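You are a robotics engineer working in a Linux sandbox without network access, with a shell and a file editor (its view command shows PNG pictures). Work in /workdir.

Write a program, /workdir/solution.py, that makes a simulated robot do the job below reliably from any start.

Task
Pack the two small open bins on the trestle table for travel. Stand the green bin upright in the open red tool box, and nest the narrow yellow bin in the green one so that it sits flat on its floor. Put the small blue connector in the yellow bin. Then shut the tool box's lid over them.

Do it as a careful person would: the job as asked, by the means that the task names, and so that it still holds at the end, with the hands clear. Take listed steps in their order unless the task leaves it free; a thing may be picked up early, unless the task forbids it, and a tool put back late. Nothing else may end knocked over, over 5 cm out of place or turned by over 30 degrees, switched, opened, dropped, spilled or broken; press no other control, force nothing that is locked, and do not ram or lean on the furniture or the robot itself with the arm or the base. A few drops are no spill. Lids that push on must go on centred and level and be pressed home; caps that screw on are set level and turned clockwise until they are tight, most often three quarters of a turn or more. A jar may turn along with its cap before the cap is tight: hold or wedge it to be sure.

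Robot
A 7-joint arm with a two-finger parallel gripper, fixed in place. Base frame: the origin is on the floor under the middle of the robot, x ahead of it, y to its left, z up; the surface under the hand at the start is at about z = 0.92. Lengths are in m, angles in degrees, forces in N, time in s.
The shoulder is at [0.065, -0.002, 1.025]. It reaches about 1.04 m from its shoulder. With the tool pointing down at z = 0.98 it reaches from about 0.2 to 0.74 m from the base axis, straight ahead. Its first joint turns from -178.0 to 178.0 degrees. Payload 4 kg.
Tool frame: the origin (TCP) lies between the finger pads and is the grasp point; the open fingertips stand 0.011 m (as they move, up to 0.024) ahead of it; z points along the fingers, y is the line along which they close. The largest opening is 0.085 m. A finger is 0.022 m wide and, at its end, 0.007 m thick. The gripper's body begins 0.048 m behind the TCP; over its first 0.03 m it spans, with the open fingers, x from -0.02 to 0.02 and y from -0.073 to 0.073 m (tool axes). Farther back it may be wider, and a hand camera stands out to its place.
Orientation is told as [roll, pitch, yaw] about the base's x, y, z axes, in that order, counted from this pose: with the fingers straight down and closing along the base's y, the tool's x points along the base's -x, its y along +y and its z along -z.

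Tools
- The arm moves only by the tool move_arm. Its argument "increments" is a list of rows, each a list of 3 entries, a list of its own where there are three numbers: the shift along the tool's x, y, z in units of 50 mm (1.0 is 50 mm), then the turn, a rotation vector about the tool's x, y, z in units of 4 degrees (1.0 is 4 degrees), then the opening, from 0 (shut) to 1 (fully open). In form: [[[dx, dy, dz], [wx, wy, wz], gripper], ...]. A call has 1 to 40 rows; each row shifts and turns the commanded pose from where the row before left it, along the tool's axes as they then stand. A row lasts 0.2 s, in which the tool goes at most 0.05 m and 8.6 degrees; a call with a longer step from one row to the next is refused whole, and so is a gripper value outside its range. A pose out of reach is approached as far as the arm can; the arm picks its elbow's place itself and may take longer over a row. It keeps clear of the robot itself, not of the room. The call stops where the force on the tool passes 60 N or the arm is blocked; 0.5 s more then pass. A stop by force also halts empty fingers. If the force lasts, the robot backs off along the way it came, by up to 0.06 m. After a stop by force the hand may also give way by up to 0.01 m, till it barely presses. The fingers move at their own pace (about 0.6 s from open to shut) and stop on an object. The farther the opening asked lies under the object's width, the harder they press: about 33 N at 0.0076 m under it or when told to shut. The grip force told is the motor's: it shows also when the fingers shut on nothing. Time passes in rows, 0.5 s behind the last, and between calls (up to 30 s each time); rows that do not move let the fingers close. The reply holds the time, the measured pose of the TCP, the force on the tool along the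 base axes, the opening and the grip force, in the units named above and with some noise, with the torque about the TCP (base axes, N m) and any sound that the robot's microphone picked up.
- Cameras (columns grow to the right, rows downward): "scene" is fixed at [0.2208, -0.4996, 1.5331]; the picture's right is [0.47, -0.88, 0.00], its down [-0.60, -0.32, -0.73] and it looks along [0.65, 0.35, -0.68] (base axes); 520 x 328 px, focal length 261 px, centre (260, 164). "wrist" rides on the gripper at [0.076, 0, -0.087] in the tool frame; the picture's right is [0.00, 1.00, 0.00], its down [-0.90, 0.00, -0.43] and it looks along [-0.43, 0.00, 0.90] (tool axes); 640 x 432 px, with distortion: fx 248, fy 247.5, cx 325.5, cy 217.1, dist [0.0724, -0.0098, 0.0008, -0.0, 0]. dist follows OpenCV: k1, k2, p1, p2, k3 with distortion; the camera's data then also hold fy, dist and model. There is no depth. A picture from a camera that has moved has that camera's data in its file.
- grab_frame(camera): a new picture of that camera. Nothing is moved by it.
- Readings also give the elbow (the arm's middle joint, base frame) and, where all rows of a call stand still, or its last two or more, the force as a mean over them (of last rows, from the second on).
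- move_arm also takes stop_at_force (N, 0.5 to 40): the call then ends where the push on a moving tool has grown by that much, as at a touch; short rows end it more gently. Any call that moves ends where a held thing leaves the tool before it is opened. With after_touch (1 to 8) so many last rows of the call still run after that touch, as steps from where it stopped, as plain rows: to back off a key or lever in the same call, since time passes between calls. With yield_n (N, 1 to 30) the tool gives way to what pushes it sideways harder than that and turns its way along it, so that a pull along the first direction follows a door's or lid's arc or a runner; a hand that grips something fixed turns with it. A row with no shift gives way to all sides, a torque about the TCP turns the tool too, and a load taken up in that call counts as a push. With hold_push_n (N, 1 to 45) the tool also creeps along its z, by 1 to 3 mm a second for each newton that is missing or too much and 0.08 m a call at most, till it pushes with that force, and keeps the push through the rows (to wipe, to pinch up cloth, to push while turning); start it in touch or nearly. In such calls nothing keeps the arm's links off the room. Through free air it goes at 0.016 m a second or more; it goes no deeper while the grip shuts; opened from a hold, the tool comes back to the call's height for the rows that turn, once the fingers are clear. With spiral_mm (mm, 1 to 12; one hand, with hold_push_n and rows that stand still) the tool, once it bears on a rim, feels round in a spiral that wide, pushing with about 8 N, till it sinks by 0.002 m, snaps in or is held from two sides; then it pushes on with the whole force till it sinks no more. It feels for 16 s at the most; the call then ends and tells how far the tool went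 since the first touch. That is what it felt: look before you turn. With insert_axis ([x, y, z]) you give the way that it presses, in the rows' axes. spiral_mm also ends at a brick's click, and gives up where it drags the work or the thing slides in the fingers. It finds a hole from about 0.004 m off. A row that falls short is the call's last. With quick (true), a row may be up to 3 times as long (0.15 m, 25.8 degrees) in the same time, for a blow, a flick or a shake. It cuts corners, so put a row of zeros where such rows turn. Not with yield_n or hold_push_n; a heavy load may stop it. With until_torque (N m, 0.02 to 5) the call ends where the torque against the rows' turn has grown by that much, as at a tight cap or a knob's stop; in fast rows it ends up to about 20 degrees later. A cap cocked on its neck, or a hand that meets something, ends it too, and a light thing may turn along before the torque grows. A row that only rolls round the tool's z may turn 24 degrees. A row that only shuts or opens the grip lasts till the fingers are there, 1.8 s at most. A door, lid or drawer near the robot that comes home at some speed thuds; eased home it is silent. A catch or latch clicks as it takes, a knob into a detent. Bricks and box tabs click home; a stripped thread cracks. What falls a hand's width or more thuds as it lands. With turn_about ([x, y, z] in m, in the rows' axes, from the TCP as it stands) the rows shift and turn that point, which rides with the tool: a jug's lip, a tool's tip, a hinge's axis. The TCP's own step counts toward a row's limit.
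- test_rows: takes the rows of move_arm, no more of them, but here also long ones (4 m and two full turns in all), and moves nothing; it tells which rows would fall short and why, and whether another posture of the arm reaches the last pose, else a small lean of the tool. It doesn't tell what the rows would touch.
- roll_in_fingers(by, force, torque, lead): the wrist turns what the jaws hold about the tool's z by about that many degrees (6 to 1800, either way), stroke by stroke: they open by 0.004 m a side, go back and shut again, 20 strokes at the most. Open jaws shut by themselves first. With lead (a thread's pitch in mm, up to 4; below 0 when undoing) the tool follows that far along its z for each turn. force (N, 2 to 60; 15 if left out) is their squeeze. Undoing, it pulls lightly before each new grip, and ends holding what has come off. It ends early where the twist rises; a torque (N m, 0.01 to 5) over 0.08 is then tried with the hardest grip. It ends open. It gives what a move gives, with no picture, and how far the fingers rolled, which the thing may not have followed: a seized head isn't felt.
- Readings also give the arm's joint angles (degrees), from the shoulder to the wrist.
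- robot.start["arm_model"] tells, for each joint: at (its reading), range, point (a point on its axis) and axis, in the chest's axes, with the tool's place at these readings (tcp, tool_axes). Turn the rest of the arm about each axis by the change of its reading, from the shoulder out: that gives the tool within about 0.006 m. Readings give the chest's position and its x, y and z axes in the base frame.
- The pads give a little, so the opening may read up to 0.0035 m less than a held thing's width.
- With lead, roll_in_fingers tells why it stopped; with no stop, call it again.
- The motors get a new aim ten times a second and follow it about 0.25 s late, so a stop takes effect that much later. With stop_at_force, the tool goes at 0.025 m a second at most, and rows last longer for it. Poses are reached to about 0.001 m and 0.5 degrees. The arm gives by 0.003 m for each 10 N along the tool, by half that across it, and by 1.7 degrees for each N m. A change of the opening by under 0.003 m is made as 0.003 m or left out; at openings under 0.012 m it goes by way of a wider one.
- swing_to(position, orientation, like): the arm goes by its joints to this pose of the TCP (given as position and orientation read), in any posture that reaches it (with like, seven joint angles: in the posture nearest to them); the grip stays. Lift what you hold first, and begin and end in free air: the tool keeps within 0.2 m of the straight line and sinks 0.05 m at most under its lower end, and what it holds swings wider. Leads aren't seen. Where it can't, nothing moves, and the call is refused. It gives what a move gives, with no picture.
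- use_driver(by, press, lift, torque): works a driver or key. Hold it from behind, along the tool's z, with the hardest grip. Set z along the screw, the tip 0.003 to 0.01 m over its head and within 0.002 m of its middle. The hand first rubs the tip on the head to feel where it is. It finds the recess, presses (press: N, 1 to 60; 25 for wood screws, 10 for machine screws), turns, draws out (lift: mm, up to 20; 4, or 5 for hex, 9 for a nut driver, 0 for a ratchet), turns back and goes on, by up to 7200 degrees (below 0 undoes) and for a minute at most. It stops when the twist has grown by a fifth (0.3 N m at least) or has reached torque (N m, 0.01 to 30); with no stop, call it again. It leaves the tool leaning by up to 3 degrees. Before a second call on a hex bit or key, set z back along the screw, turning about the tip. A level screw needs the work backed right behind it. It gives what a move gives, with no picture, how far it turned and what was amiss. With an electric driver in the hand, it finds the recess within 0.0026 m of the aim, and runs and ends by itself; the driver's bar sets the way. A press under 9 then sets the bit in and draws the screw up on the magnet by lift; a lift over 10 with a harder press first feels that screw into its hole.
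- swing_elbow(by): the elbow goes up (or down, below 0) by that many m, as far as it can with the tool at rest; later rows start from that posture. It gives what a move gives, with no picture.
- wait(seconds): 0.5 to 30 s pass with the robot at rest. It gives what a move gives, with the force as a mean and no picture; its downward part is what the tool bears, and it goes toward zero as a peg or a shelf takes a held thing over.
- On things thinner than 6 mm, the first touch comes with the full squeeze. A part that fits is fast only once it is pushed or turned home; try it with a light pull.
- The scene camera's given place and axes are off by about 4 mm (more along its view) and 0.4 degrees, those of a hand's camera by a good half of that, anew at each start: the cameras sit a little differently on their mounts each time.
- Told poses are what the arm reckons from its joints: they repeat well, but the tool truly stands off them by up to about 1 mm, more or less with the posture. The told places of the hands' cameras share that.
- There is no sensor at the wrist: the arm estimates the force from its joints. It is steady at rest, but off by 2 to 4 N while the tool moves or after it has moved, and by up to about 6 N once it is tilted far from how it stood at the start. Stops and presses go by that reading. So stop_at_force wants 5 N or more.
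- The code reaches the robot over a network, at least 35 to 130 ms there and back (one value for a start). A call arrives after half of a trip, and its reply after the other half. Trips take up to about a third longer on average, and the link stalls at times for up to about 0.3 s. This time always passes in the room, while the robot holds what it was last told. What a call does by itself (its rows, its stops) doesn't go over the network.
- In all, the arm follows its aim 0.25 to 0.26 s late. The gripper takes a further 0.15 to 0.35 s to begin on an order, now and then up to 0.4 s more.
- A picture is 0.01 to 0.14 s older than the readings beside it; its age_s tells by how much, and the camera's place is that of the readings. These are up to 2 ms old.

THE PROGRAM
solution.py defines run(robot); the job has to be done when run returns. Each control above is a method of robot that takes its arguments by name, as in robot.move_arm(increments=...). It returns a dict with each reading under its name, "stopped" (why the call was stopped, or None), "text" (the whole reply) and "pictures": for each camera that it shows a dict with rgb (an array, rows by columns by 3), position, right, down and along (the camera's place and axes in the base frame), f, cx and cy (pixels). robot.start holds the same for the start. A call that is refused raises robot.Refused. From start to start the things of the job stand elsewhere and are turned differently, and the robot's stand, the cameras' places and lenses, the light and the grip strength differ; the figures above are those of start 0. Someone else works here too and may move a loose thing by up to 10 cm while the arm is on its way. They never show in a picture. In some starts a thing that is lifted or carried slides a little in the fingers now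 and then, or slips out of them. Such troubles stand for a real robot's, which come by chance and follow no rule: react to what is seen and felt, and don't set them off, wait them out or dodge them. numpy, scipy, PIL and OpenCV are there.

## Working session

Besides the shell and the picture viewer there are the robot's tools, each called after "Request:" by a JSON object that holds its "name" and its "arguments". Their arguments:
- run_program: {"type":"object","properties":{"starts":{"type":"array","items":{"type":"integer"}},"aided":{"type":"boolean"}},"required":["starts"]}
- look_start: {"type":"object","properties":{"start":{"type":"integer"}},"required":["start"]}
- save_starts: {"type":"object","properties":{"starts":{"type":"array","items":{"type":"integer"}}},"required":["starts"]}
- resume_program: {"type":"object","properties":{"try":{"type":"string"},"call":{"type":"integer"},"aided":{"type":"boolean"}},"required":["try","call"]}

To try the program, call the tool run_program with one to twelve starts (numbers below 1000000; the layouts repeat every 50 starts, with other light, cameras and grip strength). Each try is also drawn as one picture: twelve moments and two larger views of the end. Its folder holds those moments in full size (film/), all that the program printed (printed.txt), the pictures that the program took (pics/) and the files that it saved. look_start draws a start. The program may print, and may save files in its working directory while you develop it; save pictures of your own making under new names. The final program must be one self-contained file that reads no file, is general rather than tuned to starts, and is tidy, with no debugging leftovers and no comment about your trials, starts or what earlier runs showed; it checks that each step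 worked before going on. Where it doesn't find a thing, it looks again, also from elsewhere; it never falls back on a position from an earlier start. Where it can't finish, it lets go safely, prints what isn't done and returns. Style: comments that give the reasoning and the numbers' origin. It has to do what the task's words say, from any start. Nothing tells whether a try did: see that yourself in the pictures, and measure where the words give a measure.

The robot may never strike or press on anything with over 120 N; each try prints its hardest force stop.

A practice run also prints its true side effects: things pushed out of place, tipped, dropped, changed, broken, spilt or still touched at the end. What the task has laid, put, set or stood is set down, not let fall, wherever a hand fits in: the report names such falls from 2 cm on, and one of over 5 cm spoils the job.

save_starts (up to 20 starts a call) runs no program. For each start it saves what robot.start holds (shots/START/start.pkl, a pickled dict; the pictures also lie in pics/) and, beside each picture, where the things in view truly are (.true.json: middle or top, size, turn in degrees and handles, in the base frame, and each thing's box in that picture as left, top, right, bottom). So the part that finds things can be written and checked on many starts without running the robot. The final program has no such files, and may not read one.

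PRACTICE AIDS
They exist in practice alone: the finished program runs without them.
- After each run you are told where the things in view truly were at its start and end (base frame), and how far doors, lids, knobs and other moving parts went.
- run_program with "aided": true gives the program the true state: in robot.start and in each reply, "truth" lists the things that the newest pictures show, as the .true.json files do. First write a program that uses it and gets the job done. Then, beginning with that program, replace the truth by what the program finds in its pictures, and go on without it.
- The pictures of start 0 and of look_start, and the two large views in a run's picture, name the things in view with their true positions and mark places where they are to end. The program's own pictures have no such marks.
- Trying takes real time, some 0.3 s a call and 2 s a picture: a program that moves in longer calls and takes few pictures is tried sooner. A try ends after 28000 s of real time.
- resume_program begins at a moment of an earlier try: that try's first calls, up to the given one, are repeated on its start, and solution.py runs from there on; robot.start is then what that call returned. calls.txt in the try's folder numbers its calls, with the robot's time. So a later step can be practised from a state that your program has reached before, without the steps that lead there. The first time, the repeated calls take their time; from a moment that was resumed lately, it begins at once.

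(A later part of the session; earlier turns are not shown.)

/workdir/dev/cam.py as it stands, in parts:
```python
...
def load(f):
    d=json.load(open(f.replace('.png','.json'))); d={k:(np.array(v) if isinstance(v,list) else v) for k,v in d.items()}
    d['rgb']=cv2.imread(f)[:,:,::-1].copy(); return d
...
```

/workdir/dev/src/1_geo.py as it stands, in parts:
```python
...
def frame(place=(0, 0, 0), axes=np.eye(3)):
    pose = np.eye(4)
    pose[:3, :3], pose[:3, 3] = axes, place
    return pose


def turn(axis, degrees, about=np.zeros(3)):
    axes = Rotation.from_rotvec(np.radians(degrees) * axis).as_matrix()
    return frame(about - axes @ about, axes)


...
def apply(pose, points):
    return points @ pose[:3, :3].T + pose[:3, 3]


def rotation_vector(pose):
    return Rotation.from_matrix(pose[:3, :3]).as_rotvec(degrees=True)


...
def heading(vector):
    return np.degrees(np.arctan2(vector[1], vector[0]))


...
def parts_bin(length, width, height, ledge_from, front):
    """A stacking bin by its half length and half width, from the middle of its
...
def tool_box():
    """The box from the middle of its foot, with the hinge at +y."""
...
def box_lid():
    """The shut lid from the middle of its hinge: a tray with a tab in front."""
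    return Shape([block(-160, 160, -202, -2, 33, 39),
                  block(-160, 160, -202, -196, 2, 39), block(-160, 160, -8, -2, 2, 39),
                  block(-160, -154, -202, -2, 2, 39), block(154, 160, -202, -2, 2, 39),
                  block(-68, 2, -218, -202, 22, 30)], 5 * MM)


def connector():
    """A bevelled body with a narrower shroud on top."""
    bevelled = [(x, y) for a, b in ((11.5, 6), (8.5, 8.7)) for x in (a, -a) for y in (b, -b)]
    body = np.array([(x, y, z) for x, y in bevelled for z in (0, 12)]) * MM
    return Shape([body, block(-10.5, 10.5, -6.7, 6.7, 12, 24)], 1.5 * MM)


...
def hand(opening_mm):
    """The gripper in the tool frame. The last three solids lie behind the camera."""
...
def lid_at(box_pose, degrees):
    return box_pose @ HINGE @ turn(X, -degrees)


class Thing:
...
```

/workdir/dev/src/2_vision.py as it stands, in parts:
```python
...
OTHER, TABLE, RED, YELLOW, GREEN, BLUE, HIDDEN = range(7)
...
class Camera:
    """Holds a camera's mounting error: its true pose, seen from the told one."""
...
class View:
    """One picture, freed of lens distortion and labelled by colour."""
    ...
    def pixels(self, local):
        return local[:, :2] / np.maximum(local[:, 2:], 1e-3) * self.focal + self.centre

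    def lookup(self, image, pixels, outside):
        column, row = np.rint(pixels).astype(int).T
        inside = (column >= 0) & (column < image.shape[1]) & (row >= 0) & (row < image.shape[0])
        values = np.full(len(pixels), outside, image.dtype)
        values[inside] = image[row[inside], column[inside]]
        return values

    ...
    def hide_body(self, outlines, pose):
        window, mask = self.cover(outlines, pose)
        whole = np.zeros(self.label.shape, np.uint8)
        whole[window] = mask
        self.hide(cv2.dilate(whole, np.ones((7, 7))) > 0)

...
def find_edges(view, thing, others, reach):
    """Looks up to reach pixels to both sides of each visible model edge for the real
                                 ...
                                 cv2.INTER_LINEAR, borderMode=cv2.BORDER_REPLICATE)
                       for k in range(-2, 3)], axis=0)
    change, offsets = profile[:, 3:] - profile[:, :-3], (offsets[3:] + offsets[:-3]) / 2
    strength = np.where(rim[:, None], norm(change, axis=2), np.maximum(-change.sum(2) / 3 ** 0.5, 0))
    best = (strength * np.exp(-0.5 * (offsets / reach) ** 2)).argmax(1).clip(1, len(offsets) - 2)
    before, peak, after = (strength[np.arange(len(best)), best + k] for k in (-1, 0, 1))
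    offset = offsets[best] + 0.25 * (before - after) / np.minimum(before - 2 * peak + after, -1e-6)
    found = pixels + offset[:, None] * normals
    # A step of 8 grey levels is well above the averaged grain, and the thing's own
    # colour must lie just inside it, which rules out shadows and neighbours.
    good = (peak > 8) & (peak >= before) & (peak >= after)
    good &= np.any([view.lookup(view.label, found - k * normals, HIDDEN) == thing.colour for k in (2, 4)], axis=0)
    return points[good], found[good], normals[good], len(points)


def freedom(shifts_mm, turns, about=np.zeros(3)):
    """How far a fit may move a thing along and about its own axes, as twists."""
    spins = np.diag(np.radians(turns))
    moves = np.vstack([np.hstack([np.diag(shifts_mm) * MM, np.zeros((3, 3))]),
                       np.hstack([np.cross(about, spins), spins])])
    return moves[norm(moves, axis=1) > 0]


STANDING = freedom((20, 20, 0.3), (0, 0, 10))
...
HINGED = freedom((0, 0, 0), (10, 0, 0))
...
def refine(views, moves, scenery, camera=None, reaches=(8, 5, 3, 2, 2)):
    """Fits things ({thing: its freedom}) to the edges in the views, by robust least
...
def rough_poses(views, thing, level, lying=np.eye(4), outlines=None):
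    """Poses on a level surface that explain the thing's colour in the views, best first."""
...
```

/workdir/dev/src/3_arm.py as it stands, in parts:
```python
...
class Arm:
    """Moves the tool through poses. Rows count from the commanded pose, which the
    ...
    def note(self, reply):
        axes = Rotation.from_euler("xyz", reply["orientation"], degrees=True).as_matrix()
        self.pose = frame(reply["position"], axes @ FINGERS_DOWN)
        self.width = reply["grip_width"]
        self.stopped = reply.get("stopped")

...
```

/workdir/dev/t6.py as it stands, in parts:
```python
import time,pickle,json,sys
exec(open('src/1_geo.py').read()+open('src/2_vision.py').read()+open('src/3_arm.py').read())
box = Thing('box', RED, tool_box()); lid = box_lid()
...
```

```bash
cd /workdir/dev; cat > lib.py <<'E'
import time,pickle,json,sys,os,glob
os.environ.setdefault('OMP_NUM_THREADS','1'); os.environ.setdefault('OPENBLAS_NUM_THREADS','1')
exec(''.join(open(f).read() for f in sorted(glob.glob('/workdir/dev/src/*.py'))))
np.set_printoptions(suppress=True,precision=2,linewidth=170)
def truths(r):
    th={}
    for t in r.get('truth') or []:
        n=t['name']
        if n=='parts bin': n='green' if sorted(t['size'])[1]>0.1 else 'yellow'
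        th[{'battery connector':'plug','red tool box':'box','red tool box lid':'lid','red tool box inside':'inside'}.get(n,n)]=t
    return th
def overlay(view,things,s=1.5,lab=False):
    im=(255*(np.clip(view.rgb,0,255)/255)**.65)[:,:,::-1].astype(np.uint8)
    if lab: im=np.array([(0,0,0),(200,200,200),(0,0,255),(0,220,255),(0,160,0),(255,0,0),(120,60,120)],np.uint8)[view.label]
    im=cv2.resize(im,None,fx=s,fy=s,interpolation=cv2.INTER_CUBIC)
    things=[t for t in things if t.pose is not None]
    for t in things:
        p,f,n,c=find_edges(view,t,[o for o in things if o is not t],3)
        uv=view.pixels(apply(inv(view.pose)@t.pose,p))
        for (u,v),m in zip(uv,np.abs(((uv-f)*n).sum(1))): cv2.circle(im,(int((u+.5)*s),int((v+.5)*s)),1,(255,255,0) if m<1 else (255,0,255),-1)
    return im
def grid(ims,n,out='/workdir/dev/c.png'):
    ims=[cv2.resize(i,ims[0].shape[1::-1]) for i in ims]
    while len(ims)%n: ims.append(ims[0]*0)
    cv2.imwrite(out,np.vstack([np.hstack(ims[k:k+n]) for k in range(0,len(ims),n)]))
def logviews(run):
    L=pickle.load(open(f'/workdir/runs/{run}/log.pkl','rb'))
    class R: start=L[0][2]
    arm=Arm(R); cam=Camera(); out=[]
    for i,(n,k,r) in enumerate(L):
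        if 'position' in r: arm.note(r)
        if 'wrist' in r.get('pictures',{}):
            v=View(r['pictures']['wrist'],cam); v.hide_body(hand(round(arm.width*1000)).edges[:-3],arm.pose); v.truth=truths(r); v.call=i; v.tool=arm.pose; v.width=arm.width; out.append(v)
    return L,out,cam
E
cat > t7.py <<'E'
from lib import *
ims=[]
for s in (2,8,15,18,27):
    L,views,cam=logviews(f'008_start{s}'); th={}
    for v in views: th.update(v.truth)
    box=Thing('box',RED,tool_box()); lid=Thing('lid',RED,box_lid()); g=Thing('green',GREEN,parts_bin(98,75,80,-45,43)); y=Thing('yellow',YELLOW,parts_bin(83,35,55,-21.5,27.5)); p=Thing('plug',BLUE,connector())
    sc=[]
    t0=time.time()
    box.pose=rough_poses(views,box,.92,outlines=[box.shape.outline, apply(lid_at(np.eye(4), 100), lid.shape.outline)])[0]; lid.pose=lid_at(box.pose,100)
    sc=[box,lid]; print(s,'box',refine(views,{box:STANDING},sc)[box]); lid.pose=lid_at(box.pose,100)
    for t in (g,y,p):
        fits=[]
        for pose in rough_poses(views,t,.92)[:2]:
            for flip in (0,180):
                t.pose=pose@turn(Z,flip); q=refine(views,{t:STANDING},sc)[t]; fits.append((q,t.pose))
        print('  ',t.name,[(round(float(q[0]),2),int(q[1])) for q,_ in fits])
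        t.pose=max(fits,key=lambda f:f[0][0]*f[0][1])[1]; sc.append(t)
    q=refine(views,{t:freedom((20,20,10),(0,0,10)) for t in (box,g,y)},sc,cam,(4,3,2,2)); lid.pose=lid_at(box.pose,100)
    q.update(refine(views,{p:STANDING},sc)); q.update(refine(views,{lid:HINGED},sc))
    print('   mount',cam.error[:3,3]*1000,rotation_vector(cam.error),'lid',rotation_vector(inv(box.pose)@lid.pose)[0],q[lid],round(time.time()-t0,1))
    for t,n in((box,'inside'),(g,'green'),(y,'yellow'),(p,'plug')):
        T=th[n]; c=T.get('centre',T.get('top'))
        print('   ',t.name,(t.pose[:3,3]-[c[0],c[1],.92])*1000,round((heading(t.pose[:3,0])-T['yaw']+180)%360-180,1),np.array(q[t]))
    if s in(8,18): ims+=[overlay(v,sc,1) for v in views[1:]]+[overlay(views[1],[],1,True),overlay(views[4],[],1,True)]
grid(ims,3)
E
python t7.py
```

```text
2 box (np.float64(0.30291153415453526), np.float64(541.0))
   green [(0.29, 818), (0.17, 538), (0.22, 706), (0.2, 570)]
   yellow [(0.29, 708), (0.24, 641), (0.22, 572), (0.27, 668)]
   plug [(0.24, 107), (0.24, 107), (0.24, 107), (0.24, 107)]
   mount [2.27 1.49 0.49] [0.16 0.21 0.23] lid -101.64482284754196 (np.float64(0.7333333333333333), np.float64(22.0)) 8.6
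    box [ 1.49 -0.77 -2.1 ] -0.2 [  0.5 902. ]
    green [ 1.28  2.55 -3.29] -0.4 [   0.52 1492.  ]
    yellow [-0.04  0.17 -2.57] -0.2 [   0.67 1633.  ]
    plug [-0.26  0.48 -0.02] -180.0 [  0.61 280.  ]
8 box (np.float64(0.18801261829652996), np.float64(298.0))
   green [(0.21, 526), (0.2, 550), (0.21, 581), (0.27, 683)]
   yellow [(0.3, 669), (0.25, 558), (0.35, 768), (0.38, 862)]
   plug [(0.32, 128), (0.32, 128), (0.32, 128), (0.32, 128)]
   mount [-1.61 -4.58  9.23] [-0.15 -0.13 -0.13] lid -101.24707146706932 (np.float64(0.6842105263157895), np.float64(26.0)) 10.4
    box [ -0.64   0.83 -12.66] 0.3 [  0.39 621.  ]
    green [  0.36  -1.47 -11.16] 0.3 [   0.43 1085.  ]
    yellow [  3.83  -2.3  -14.02] 0.2 [   0.47 1084.  ]
    plug [-5.3  -0.54 -0.04] -178.1 [  0.38 138.  ]
15 box (np.float64(0.3525065963060686), np.float64(668.0))
   green [(0.38, 1183), (0.2, 687), (0.23, 758), (0.33, 1018)]
   yellow [(0.41, 815), (0.24, 471), (0.2, 390), (0.43, 846)]
   plug [(0.46, 193), (0.46, 193), (0.46, 193), (0.46, 193)]
   mount [ 1.5  -3.43  0.45] [-0.22 -0.14 -0.01] lid -99.35368846460474 (np.float64(0.3727810650887574), np.float64(63.0)) 9.7
    box [-0.68  0.31 -1.12] 0.3 [  0.45 782.  ]
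    green [-1.2  -0.01 -1.55] 0.3 [   0.57 1779.  ]
    yellow [-0.78 -0.44 -1.15] -0.1 [   0.73 1416.  ]
    plug [ 0.78 -0.95  0.03] -179.0 [  0.62 266.  ]
18 box (np.float64(0.3233499722684415), np.float64(583.0))
   green [(0.35, 1136), (0.2, 577), (0.19, 548), (0.36, 1143)]
   yellow [(0.57, 1461), (0.31, 799), (0.27, 710), (0.57, 1467)]
   plug [(0.54, 194), (0.54, 194), (0.54, 194), (0.54, 194)]
   mount [-0.9   0.57 -2.31] [-0.18 -0.03  0.19] lid -100.02692140323474 (np.float64(0.9117647058823529), np.float64(31.0)) 8.6
    box [-0.62  0.07  0.12] 0.2 [  0.52 939.  ]
    green [-1.46 -0.65  0.54] 0.5 [   0.49 1583.  ]
    yellow [-1.25 -0.53  0.7 ] 0.3 [   0.79 2012.  ]
    plug [ 0.93 -1.45  0.  ] 1.0 [  0.61 213.  ]
27 box (np.float64(0.3258185721953838), np.float64(607.0))
   green [(0.39, 1102), (0.24, 710), (0.18, 583), (0.33, 940)]
   yellow [(0.44, 1101), (0.27, 642), (0.21, 500), (0.37, 940)]
   plug [(0.38, 302), (0.38, 302), (0.38, 302), (0.38, 302)]
   mount [ 1.31 -1.26  1.14] [-0.22  0.05  0.2 ] lid -102.0192723120885 (np.float64(0.3050847457627119), np.float64(54.0)) 9.2
    box [-0.24  0.29 -0.73] -0.0 [  0.44 822.  ]
    green [-0.47  0.49 -1.38] -0.2 [   0.54 1534.  ]
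    yellow [-0.47  0.33 -2.08] 0.4 [   0.74 1861.  ]
    plug [-0.33  0.6  -0.  ] 0.1 [  0.62 493.  ]
```

View /workdir/dev/c.png

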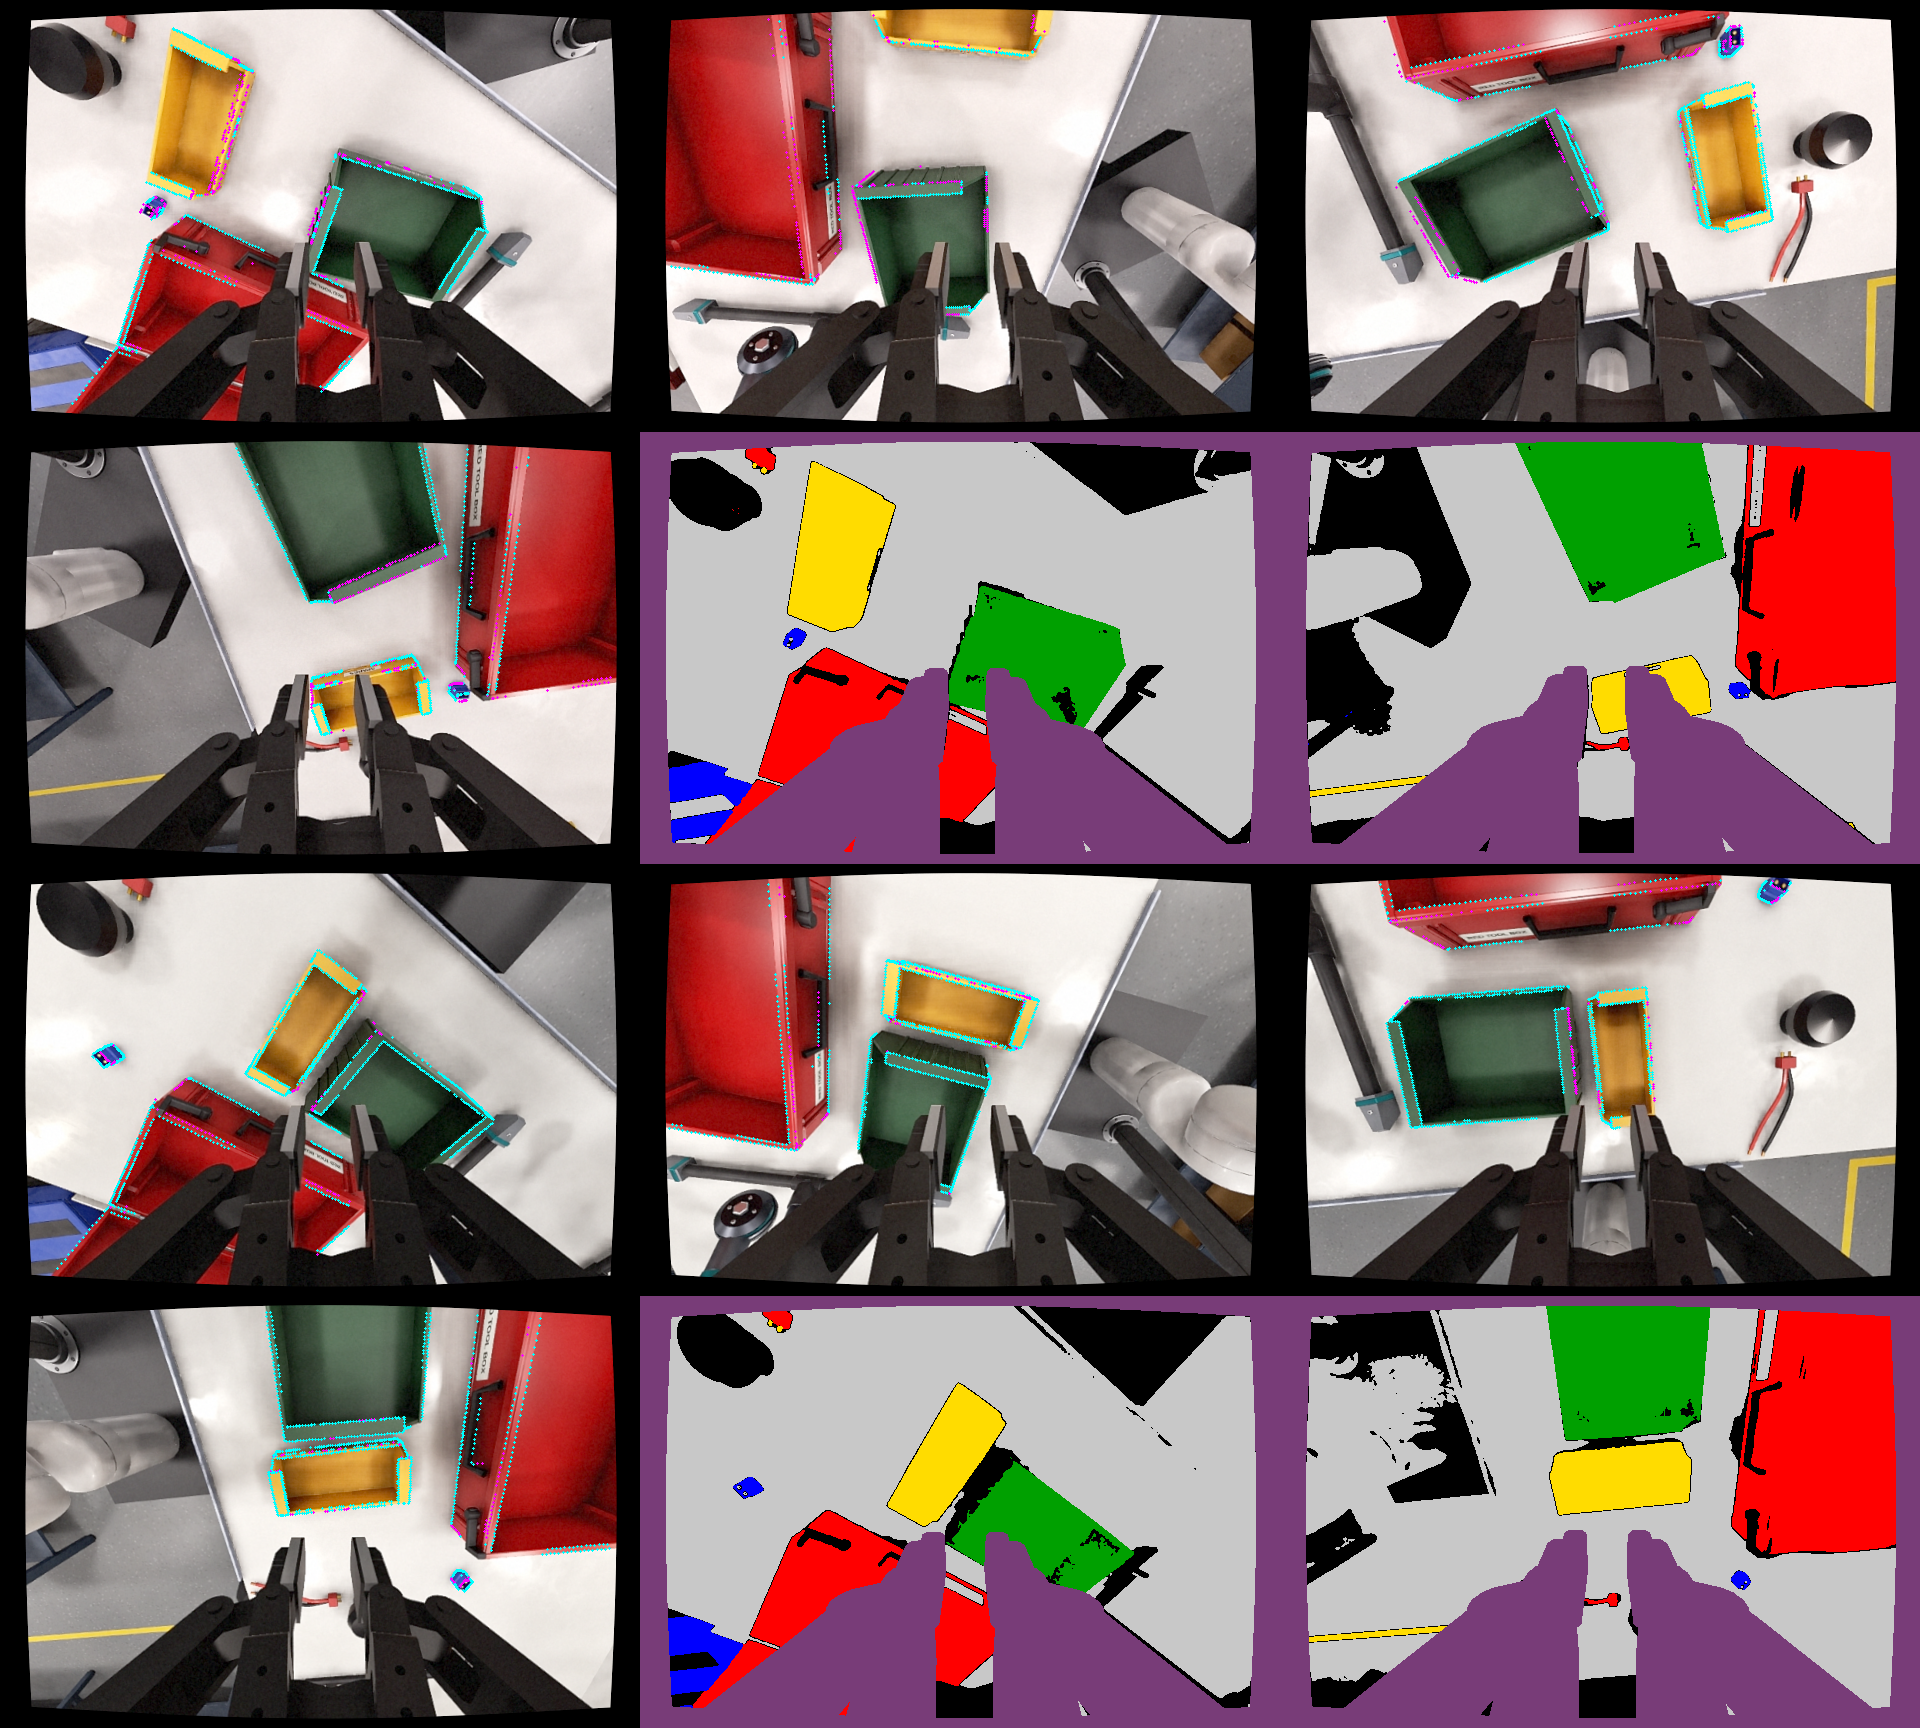

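```bash
cd /workdir/dev; cat > t8.py <<'E'
from lib import *
for s in (2,8,15,18,27):
    L,views,cam=logviews(f'008_start{s}'); th={}
    for v in views: th.update(v.truth)
    box=Thing('box',RED,tool_box()); lid=Thing('lid',RED,box_lid()); g=Thing('green',GREEN,parts_bin(98,75,80,-45,43)); y=Thing('yellow',YELLOW,parts_bin(83,35,55,-21.5,27.5))
    for t,n in((box,'inside'),(g,'green'),(y,'yellow')):
        T=th[n]; c=T.get('centre',T.get('top')); t.pose=frame((c[0],c[1],.92))@turn(Z,T['yaw'])
    lid.pose=lid_at(box.pose,100); sc=[box,lid,g,y]
    q=refine(views,{t:freedom((.3,.3,.1),(0,0,.3)) for t in (box,g,y)},sc,cam,(8,6,4,3,2,2))
    print(s,'mount',cam.error[:3,3]*1000,rotation_vector(cam.error),np.array([v[0] for v in q.values()]))
    for v in views:
        c=Camera(); c.error=cam.error; v.camera=c
        q=refine([v],{t:freedom((.01,.01,.01),(0,0,.01)) for t in (box,g,y)},sc,c,(6,4,3,2,2)); d=inv(cam.error)@c.error
        print('    ',d[:3,3]*1000,rotation_vector(d),np.array([v[0] for v in q.values()]),L[v.call][2]['pictures']['wrist'].get('age_s'), (inv(v.tool)@v.told)[:3,3]*1000)
E
python t8.py
```

```text
2 mount [ 2.33  1.81 -1.1 ] [ 0.12  0.27 -0.  ] [0.49 0.48 0.78]
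     [-0.02  0.9   0.16] [ 0.1  -0.02 -0.01] [0.55 0.37 0.86] 0.019 [ 75.3   1.2 -87. ]
     [-0.81  0.6  -0.45] [0.12 0.1  0.02] [0.56 0.61 0.82] 0.028 [ 74.7    0.78 -86.67]
     [-0.25 -0.14 -0.51] [-0.05  0.12  0.03] [0.48 0.56 0.85] 0.023 [ 75.1   -0.48 -86.77]
     [-0.23 -0.12 -0.1 ] [-0.03  0.03 -0.03] [0.36 0.61 0.79] 0.036 [ 75.85  -0.75 -86.83]
     [0.42 1.35 1.8 ] [ 0.09 -0.03  0.07] [0.49 0.49 0.56] 0.038 [ 76.76   0.26 -86.8 ]
8 mount [-2.12 -0.49 -3.21] [-0.18 -0.26 -0.04] [0.42 0.54 0.7 ]
     [-0.    0.81 -1.39] [ 0.03 -0.17 -0.07] [0.62 0.73 0.71] 0.035 [ 75.35  -1.05 -86.77]
     [ 1.19  2.65 -0.36] [ 0.31 -0.05  0.01] [0.59 0.4  0.81] 0.026 [ 76.48  -0.68 -86.67]
     [-0.05  0.73 -0.01] [0.04 0.   0.05] [0.47 0.57 0.78] 0.019 [ 76.49   0.6  -87.07]
     [ 1.78 -0.18 -0.65] [ 0.07 -0.28  0.01] [0.33 0.69 0.73] 0.04 [ 75.08   0.99 -87.  ]
     [-1.05 -0.92 -0.1 ] [-0.02  0.13  0.14] [0.49 0.84 0.77] 0.03 [ 74.89   0.01 -86.6 ]
15 mount [ 1.57 -2.68 -0.91] [-0.19 -0.18  0.1 ] [0.42 0.58 0.7 ]
     [0.38 0.13 0.08] [-0.   -0.07  0.  ] [0.52 0.81 0.65] 0.028 [ 76.6   0.  -86.6]
     [-0.79  0.28  0.4 ] [0.01 0.13 0.16] [0.49 0.52 0.77] 0.031 [ 76.63   0.45 -86.47]
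     [ 0.01 -0.13 -0.28] [-0.    0.01 -0.03] [0.57 0.52 0.68] 0.016 [ 76.     0.67 -87.1 ]
     [-0.18 -0.91 -0.44] [-0.09  0.03  0.03] [0.3  0.5  0.64] 0.035 [ 74.62   0.16 -88.31]
     [ 0.33 -0.04  0.12] [ 0.03 -0.02 -0.08] [0.29 0.7  0.73] 0.022 [ 75.41  -0.95 -87.27]
18 mount [-0.42  0.21 -2.21] [-0.23 -0.13  0.33] [0.5  0.49 0.78]
     [ 0.66  0.73 -0.17] [ 0.13 -0.1   0.07] [0.57 0.5  0.75] 0.044 [ 76.65  -0.3  -86.83]
     [-0.93  0.19  0.57] [-0.04  0.13 -0.01] [0.61 0.41 0.88] 0.031 [ 76.26   0.31 -86.93]
     [-0.57 -0.1   0.05] [ 0.01  0.06 -0.1 ] [0.51 0.48 0.75] 0.05 [ 75.49   1.59 -86.77]
     [-0.25 -0.74  0.26] [-0.07  0.03 -0.1 ] [0.31 0.52 0.83] 0.047 [ 74.9    0.51 -86.86]
     [ 0.37 -1.06 -0.37] [-0.17 -0.03 -0.07] [0.61 0.73 0.81] 0.025 [ 75.35  -0.59 -86.31]
27 mount [ 1.16 -0.28  0.19] [-0.14  0.06  0.24] [0.44 0.53 0.72]
     [ 0.05 -0.01 -0.11] [ 0.01 -0.05  0.02] [0.55 0.78 0.66] 0.041 [ 76.5   0.  -86.5]
     [-1.13 -0.96  0.71] [-0.13  0.19  0.1 ] [0.45 0.43 0.73] 0.029 [ 76.05   0.56 -86.7 ]
     [-0.52 -0.06 -0.48] [-0.04  0.12 -0.01] [0.57 0.61 0.94] 0.052 [ 75.8    1.25 -86.66]
     [ 0.11 -1.03 -0.34] [-0.11  0.   -0.04] [0.35 0.39 0.8 ] 0.053 [ 74.61   0.32 -87.08]
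     [ 0.98 -0.5  -0.56] [-0.12 -0.14 -0.04] [0.3  0.59 0.72] 0.027 [ 75.31  -1.02 -86.87]
```

```bash
cd /workdir/dev; python - <<'E'
s=open('src/2_vision.py').read()
s=s.replace("""    # A step of 8 grey levels is well above the averaged grain, and the thing's own
    # colour must lie just inside it, which rules out shadows and neighbours.
    good = (peak > 8) & (peak >= before) & (peak >= after)
    good &= np.any([view.lookup(view.label, found - k * normals, HIDDEN) == thing.colour for k in (2, 4)], axis=0)
""","""    # A step of 6 grey levels is well above the averaged grain. Just inside it must
    # lie the thing's own colour or deep shade, which rules out its neighbours' edges.
    inside = [view.lookup(view.label, found - k * normals, HIDDEN) for k in (2, 4)]
    good = (peak > 6) & (peak >= before) & (peak >= after)
    good &= (inside[0] == thing.colour) | (inside[1] == thing.colour) | (inside[1] == OTHER)
""")
open('src/2_vision.py','w').write(s)
s=open('lib.py').read()
s=s.replace("""        p,f,n,c=find_edges(view,t,[o for o in things if o is not t],3)
""","""        p,f,n,c=find_edges(view,t,[o for o in things if o is not t],3)
        b=copy.copy(view); b.rgb=np.random.RandomState(0).rand(*view.rgb.shape).astype(np.float32)*1e5; b.label=np.full_like(view.label,t.colour)
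        for u,v in view.pixels(apply(inv(view.pose)@t.pose,find_edges(b,t,[o for o in things if o is not t],8)[0])): cv2.circle(im,(int((u+.5)*s),int((v+.5)*s)),1,(255,60,0),-1)
""").replace("import time,","import copy,time,")
open('lib.py','w').write(s)
E
cat >> t8.py <<'E'
    if s==27: grid([overlay(v,sc,1.5) for v in views[:1]+views[2:]],2)
E
sed -i 's/for s in (2,8,15,18,27)/for s in (27,)/' t8.py; python t8.py
```

```text
27 mount [ 1.2  -0.21  0.08] [-0.12  0.05  0.23] [0.48 0.71 0.72]
     [0.13 0.19 0.05] [ 0.05 -0.05  0.  ] [0.6  0.83 0.65] 0.041 [ 76.5   0.  -86.5]
     [-1.3  -0.19  0.64] [-0.01  0.19  0.06] [0.44 0.73 0.64] 0.029 [ 76.05   0.56 -86.7 ]
     [-0.62 -0.11 -0.42] [-0.05  0.13  0.01] [0.62 0.77 0.94] 0.052 [ 75.8    1.25 -86.66]
     [ 0.31 -0.85 -0.48] [-0.09 -0.02 -0.1 ] [0.36 0.75 0.79] 0.053 [ 74.61   0.32 -87.08]
     [ 1.27 -0.67 -0.54] [-0.15 -0.2  -0.03] [0.43 0.59 0.72] 0.027 [ 75.31  -1.02 -86.87]
```

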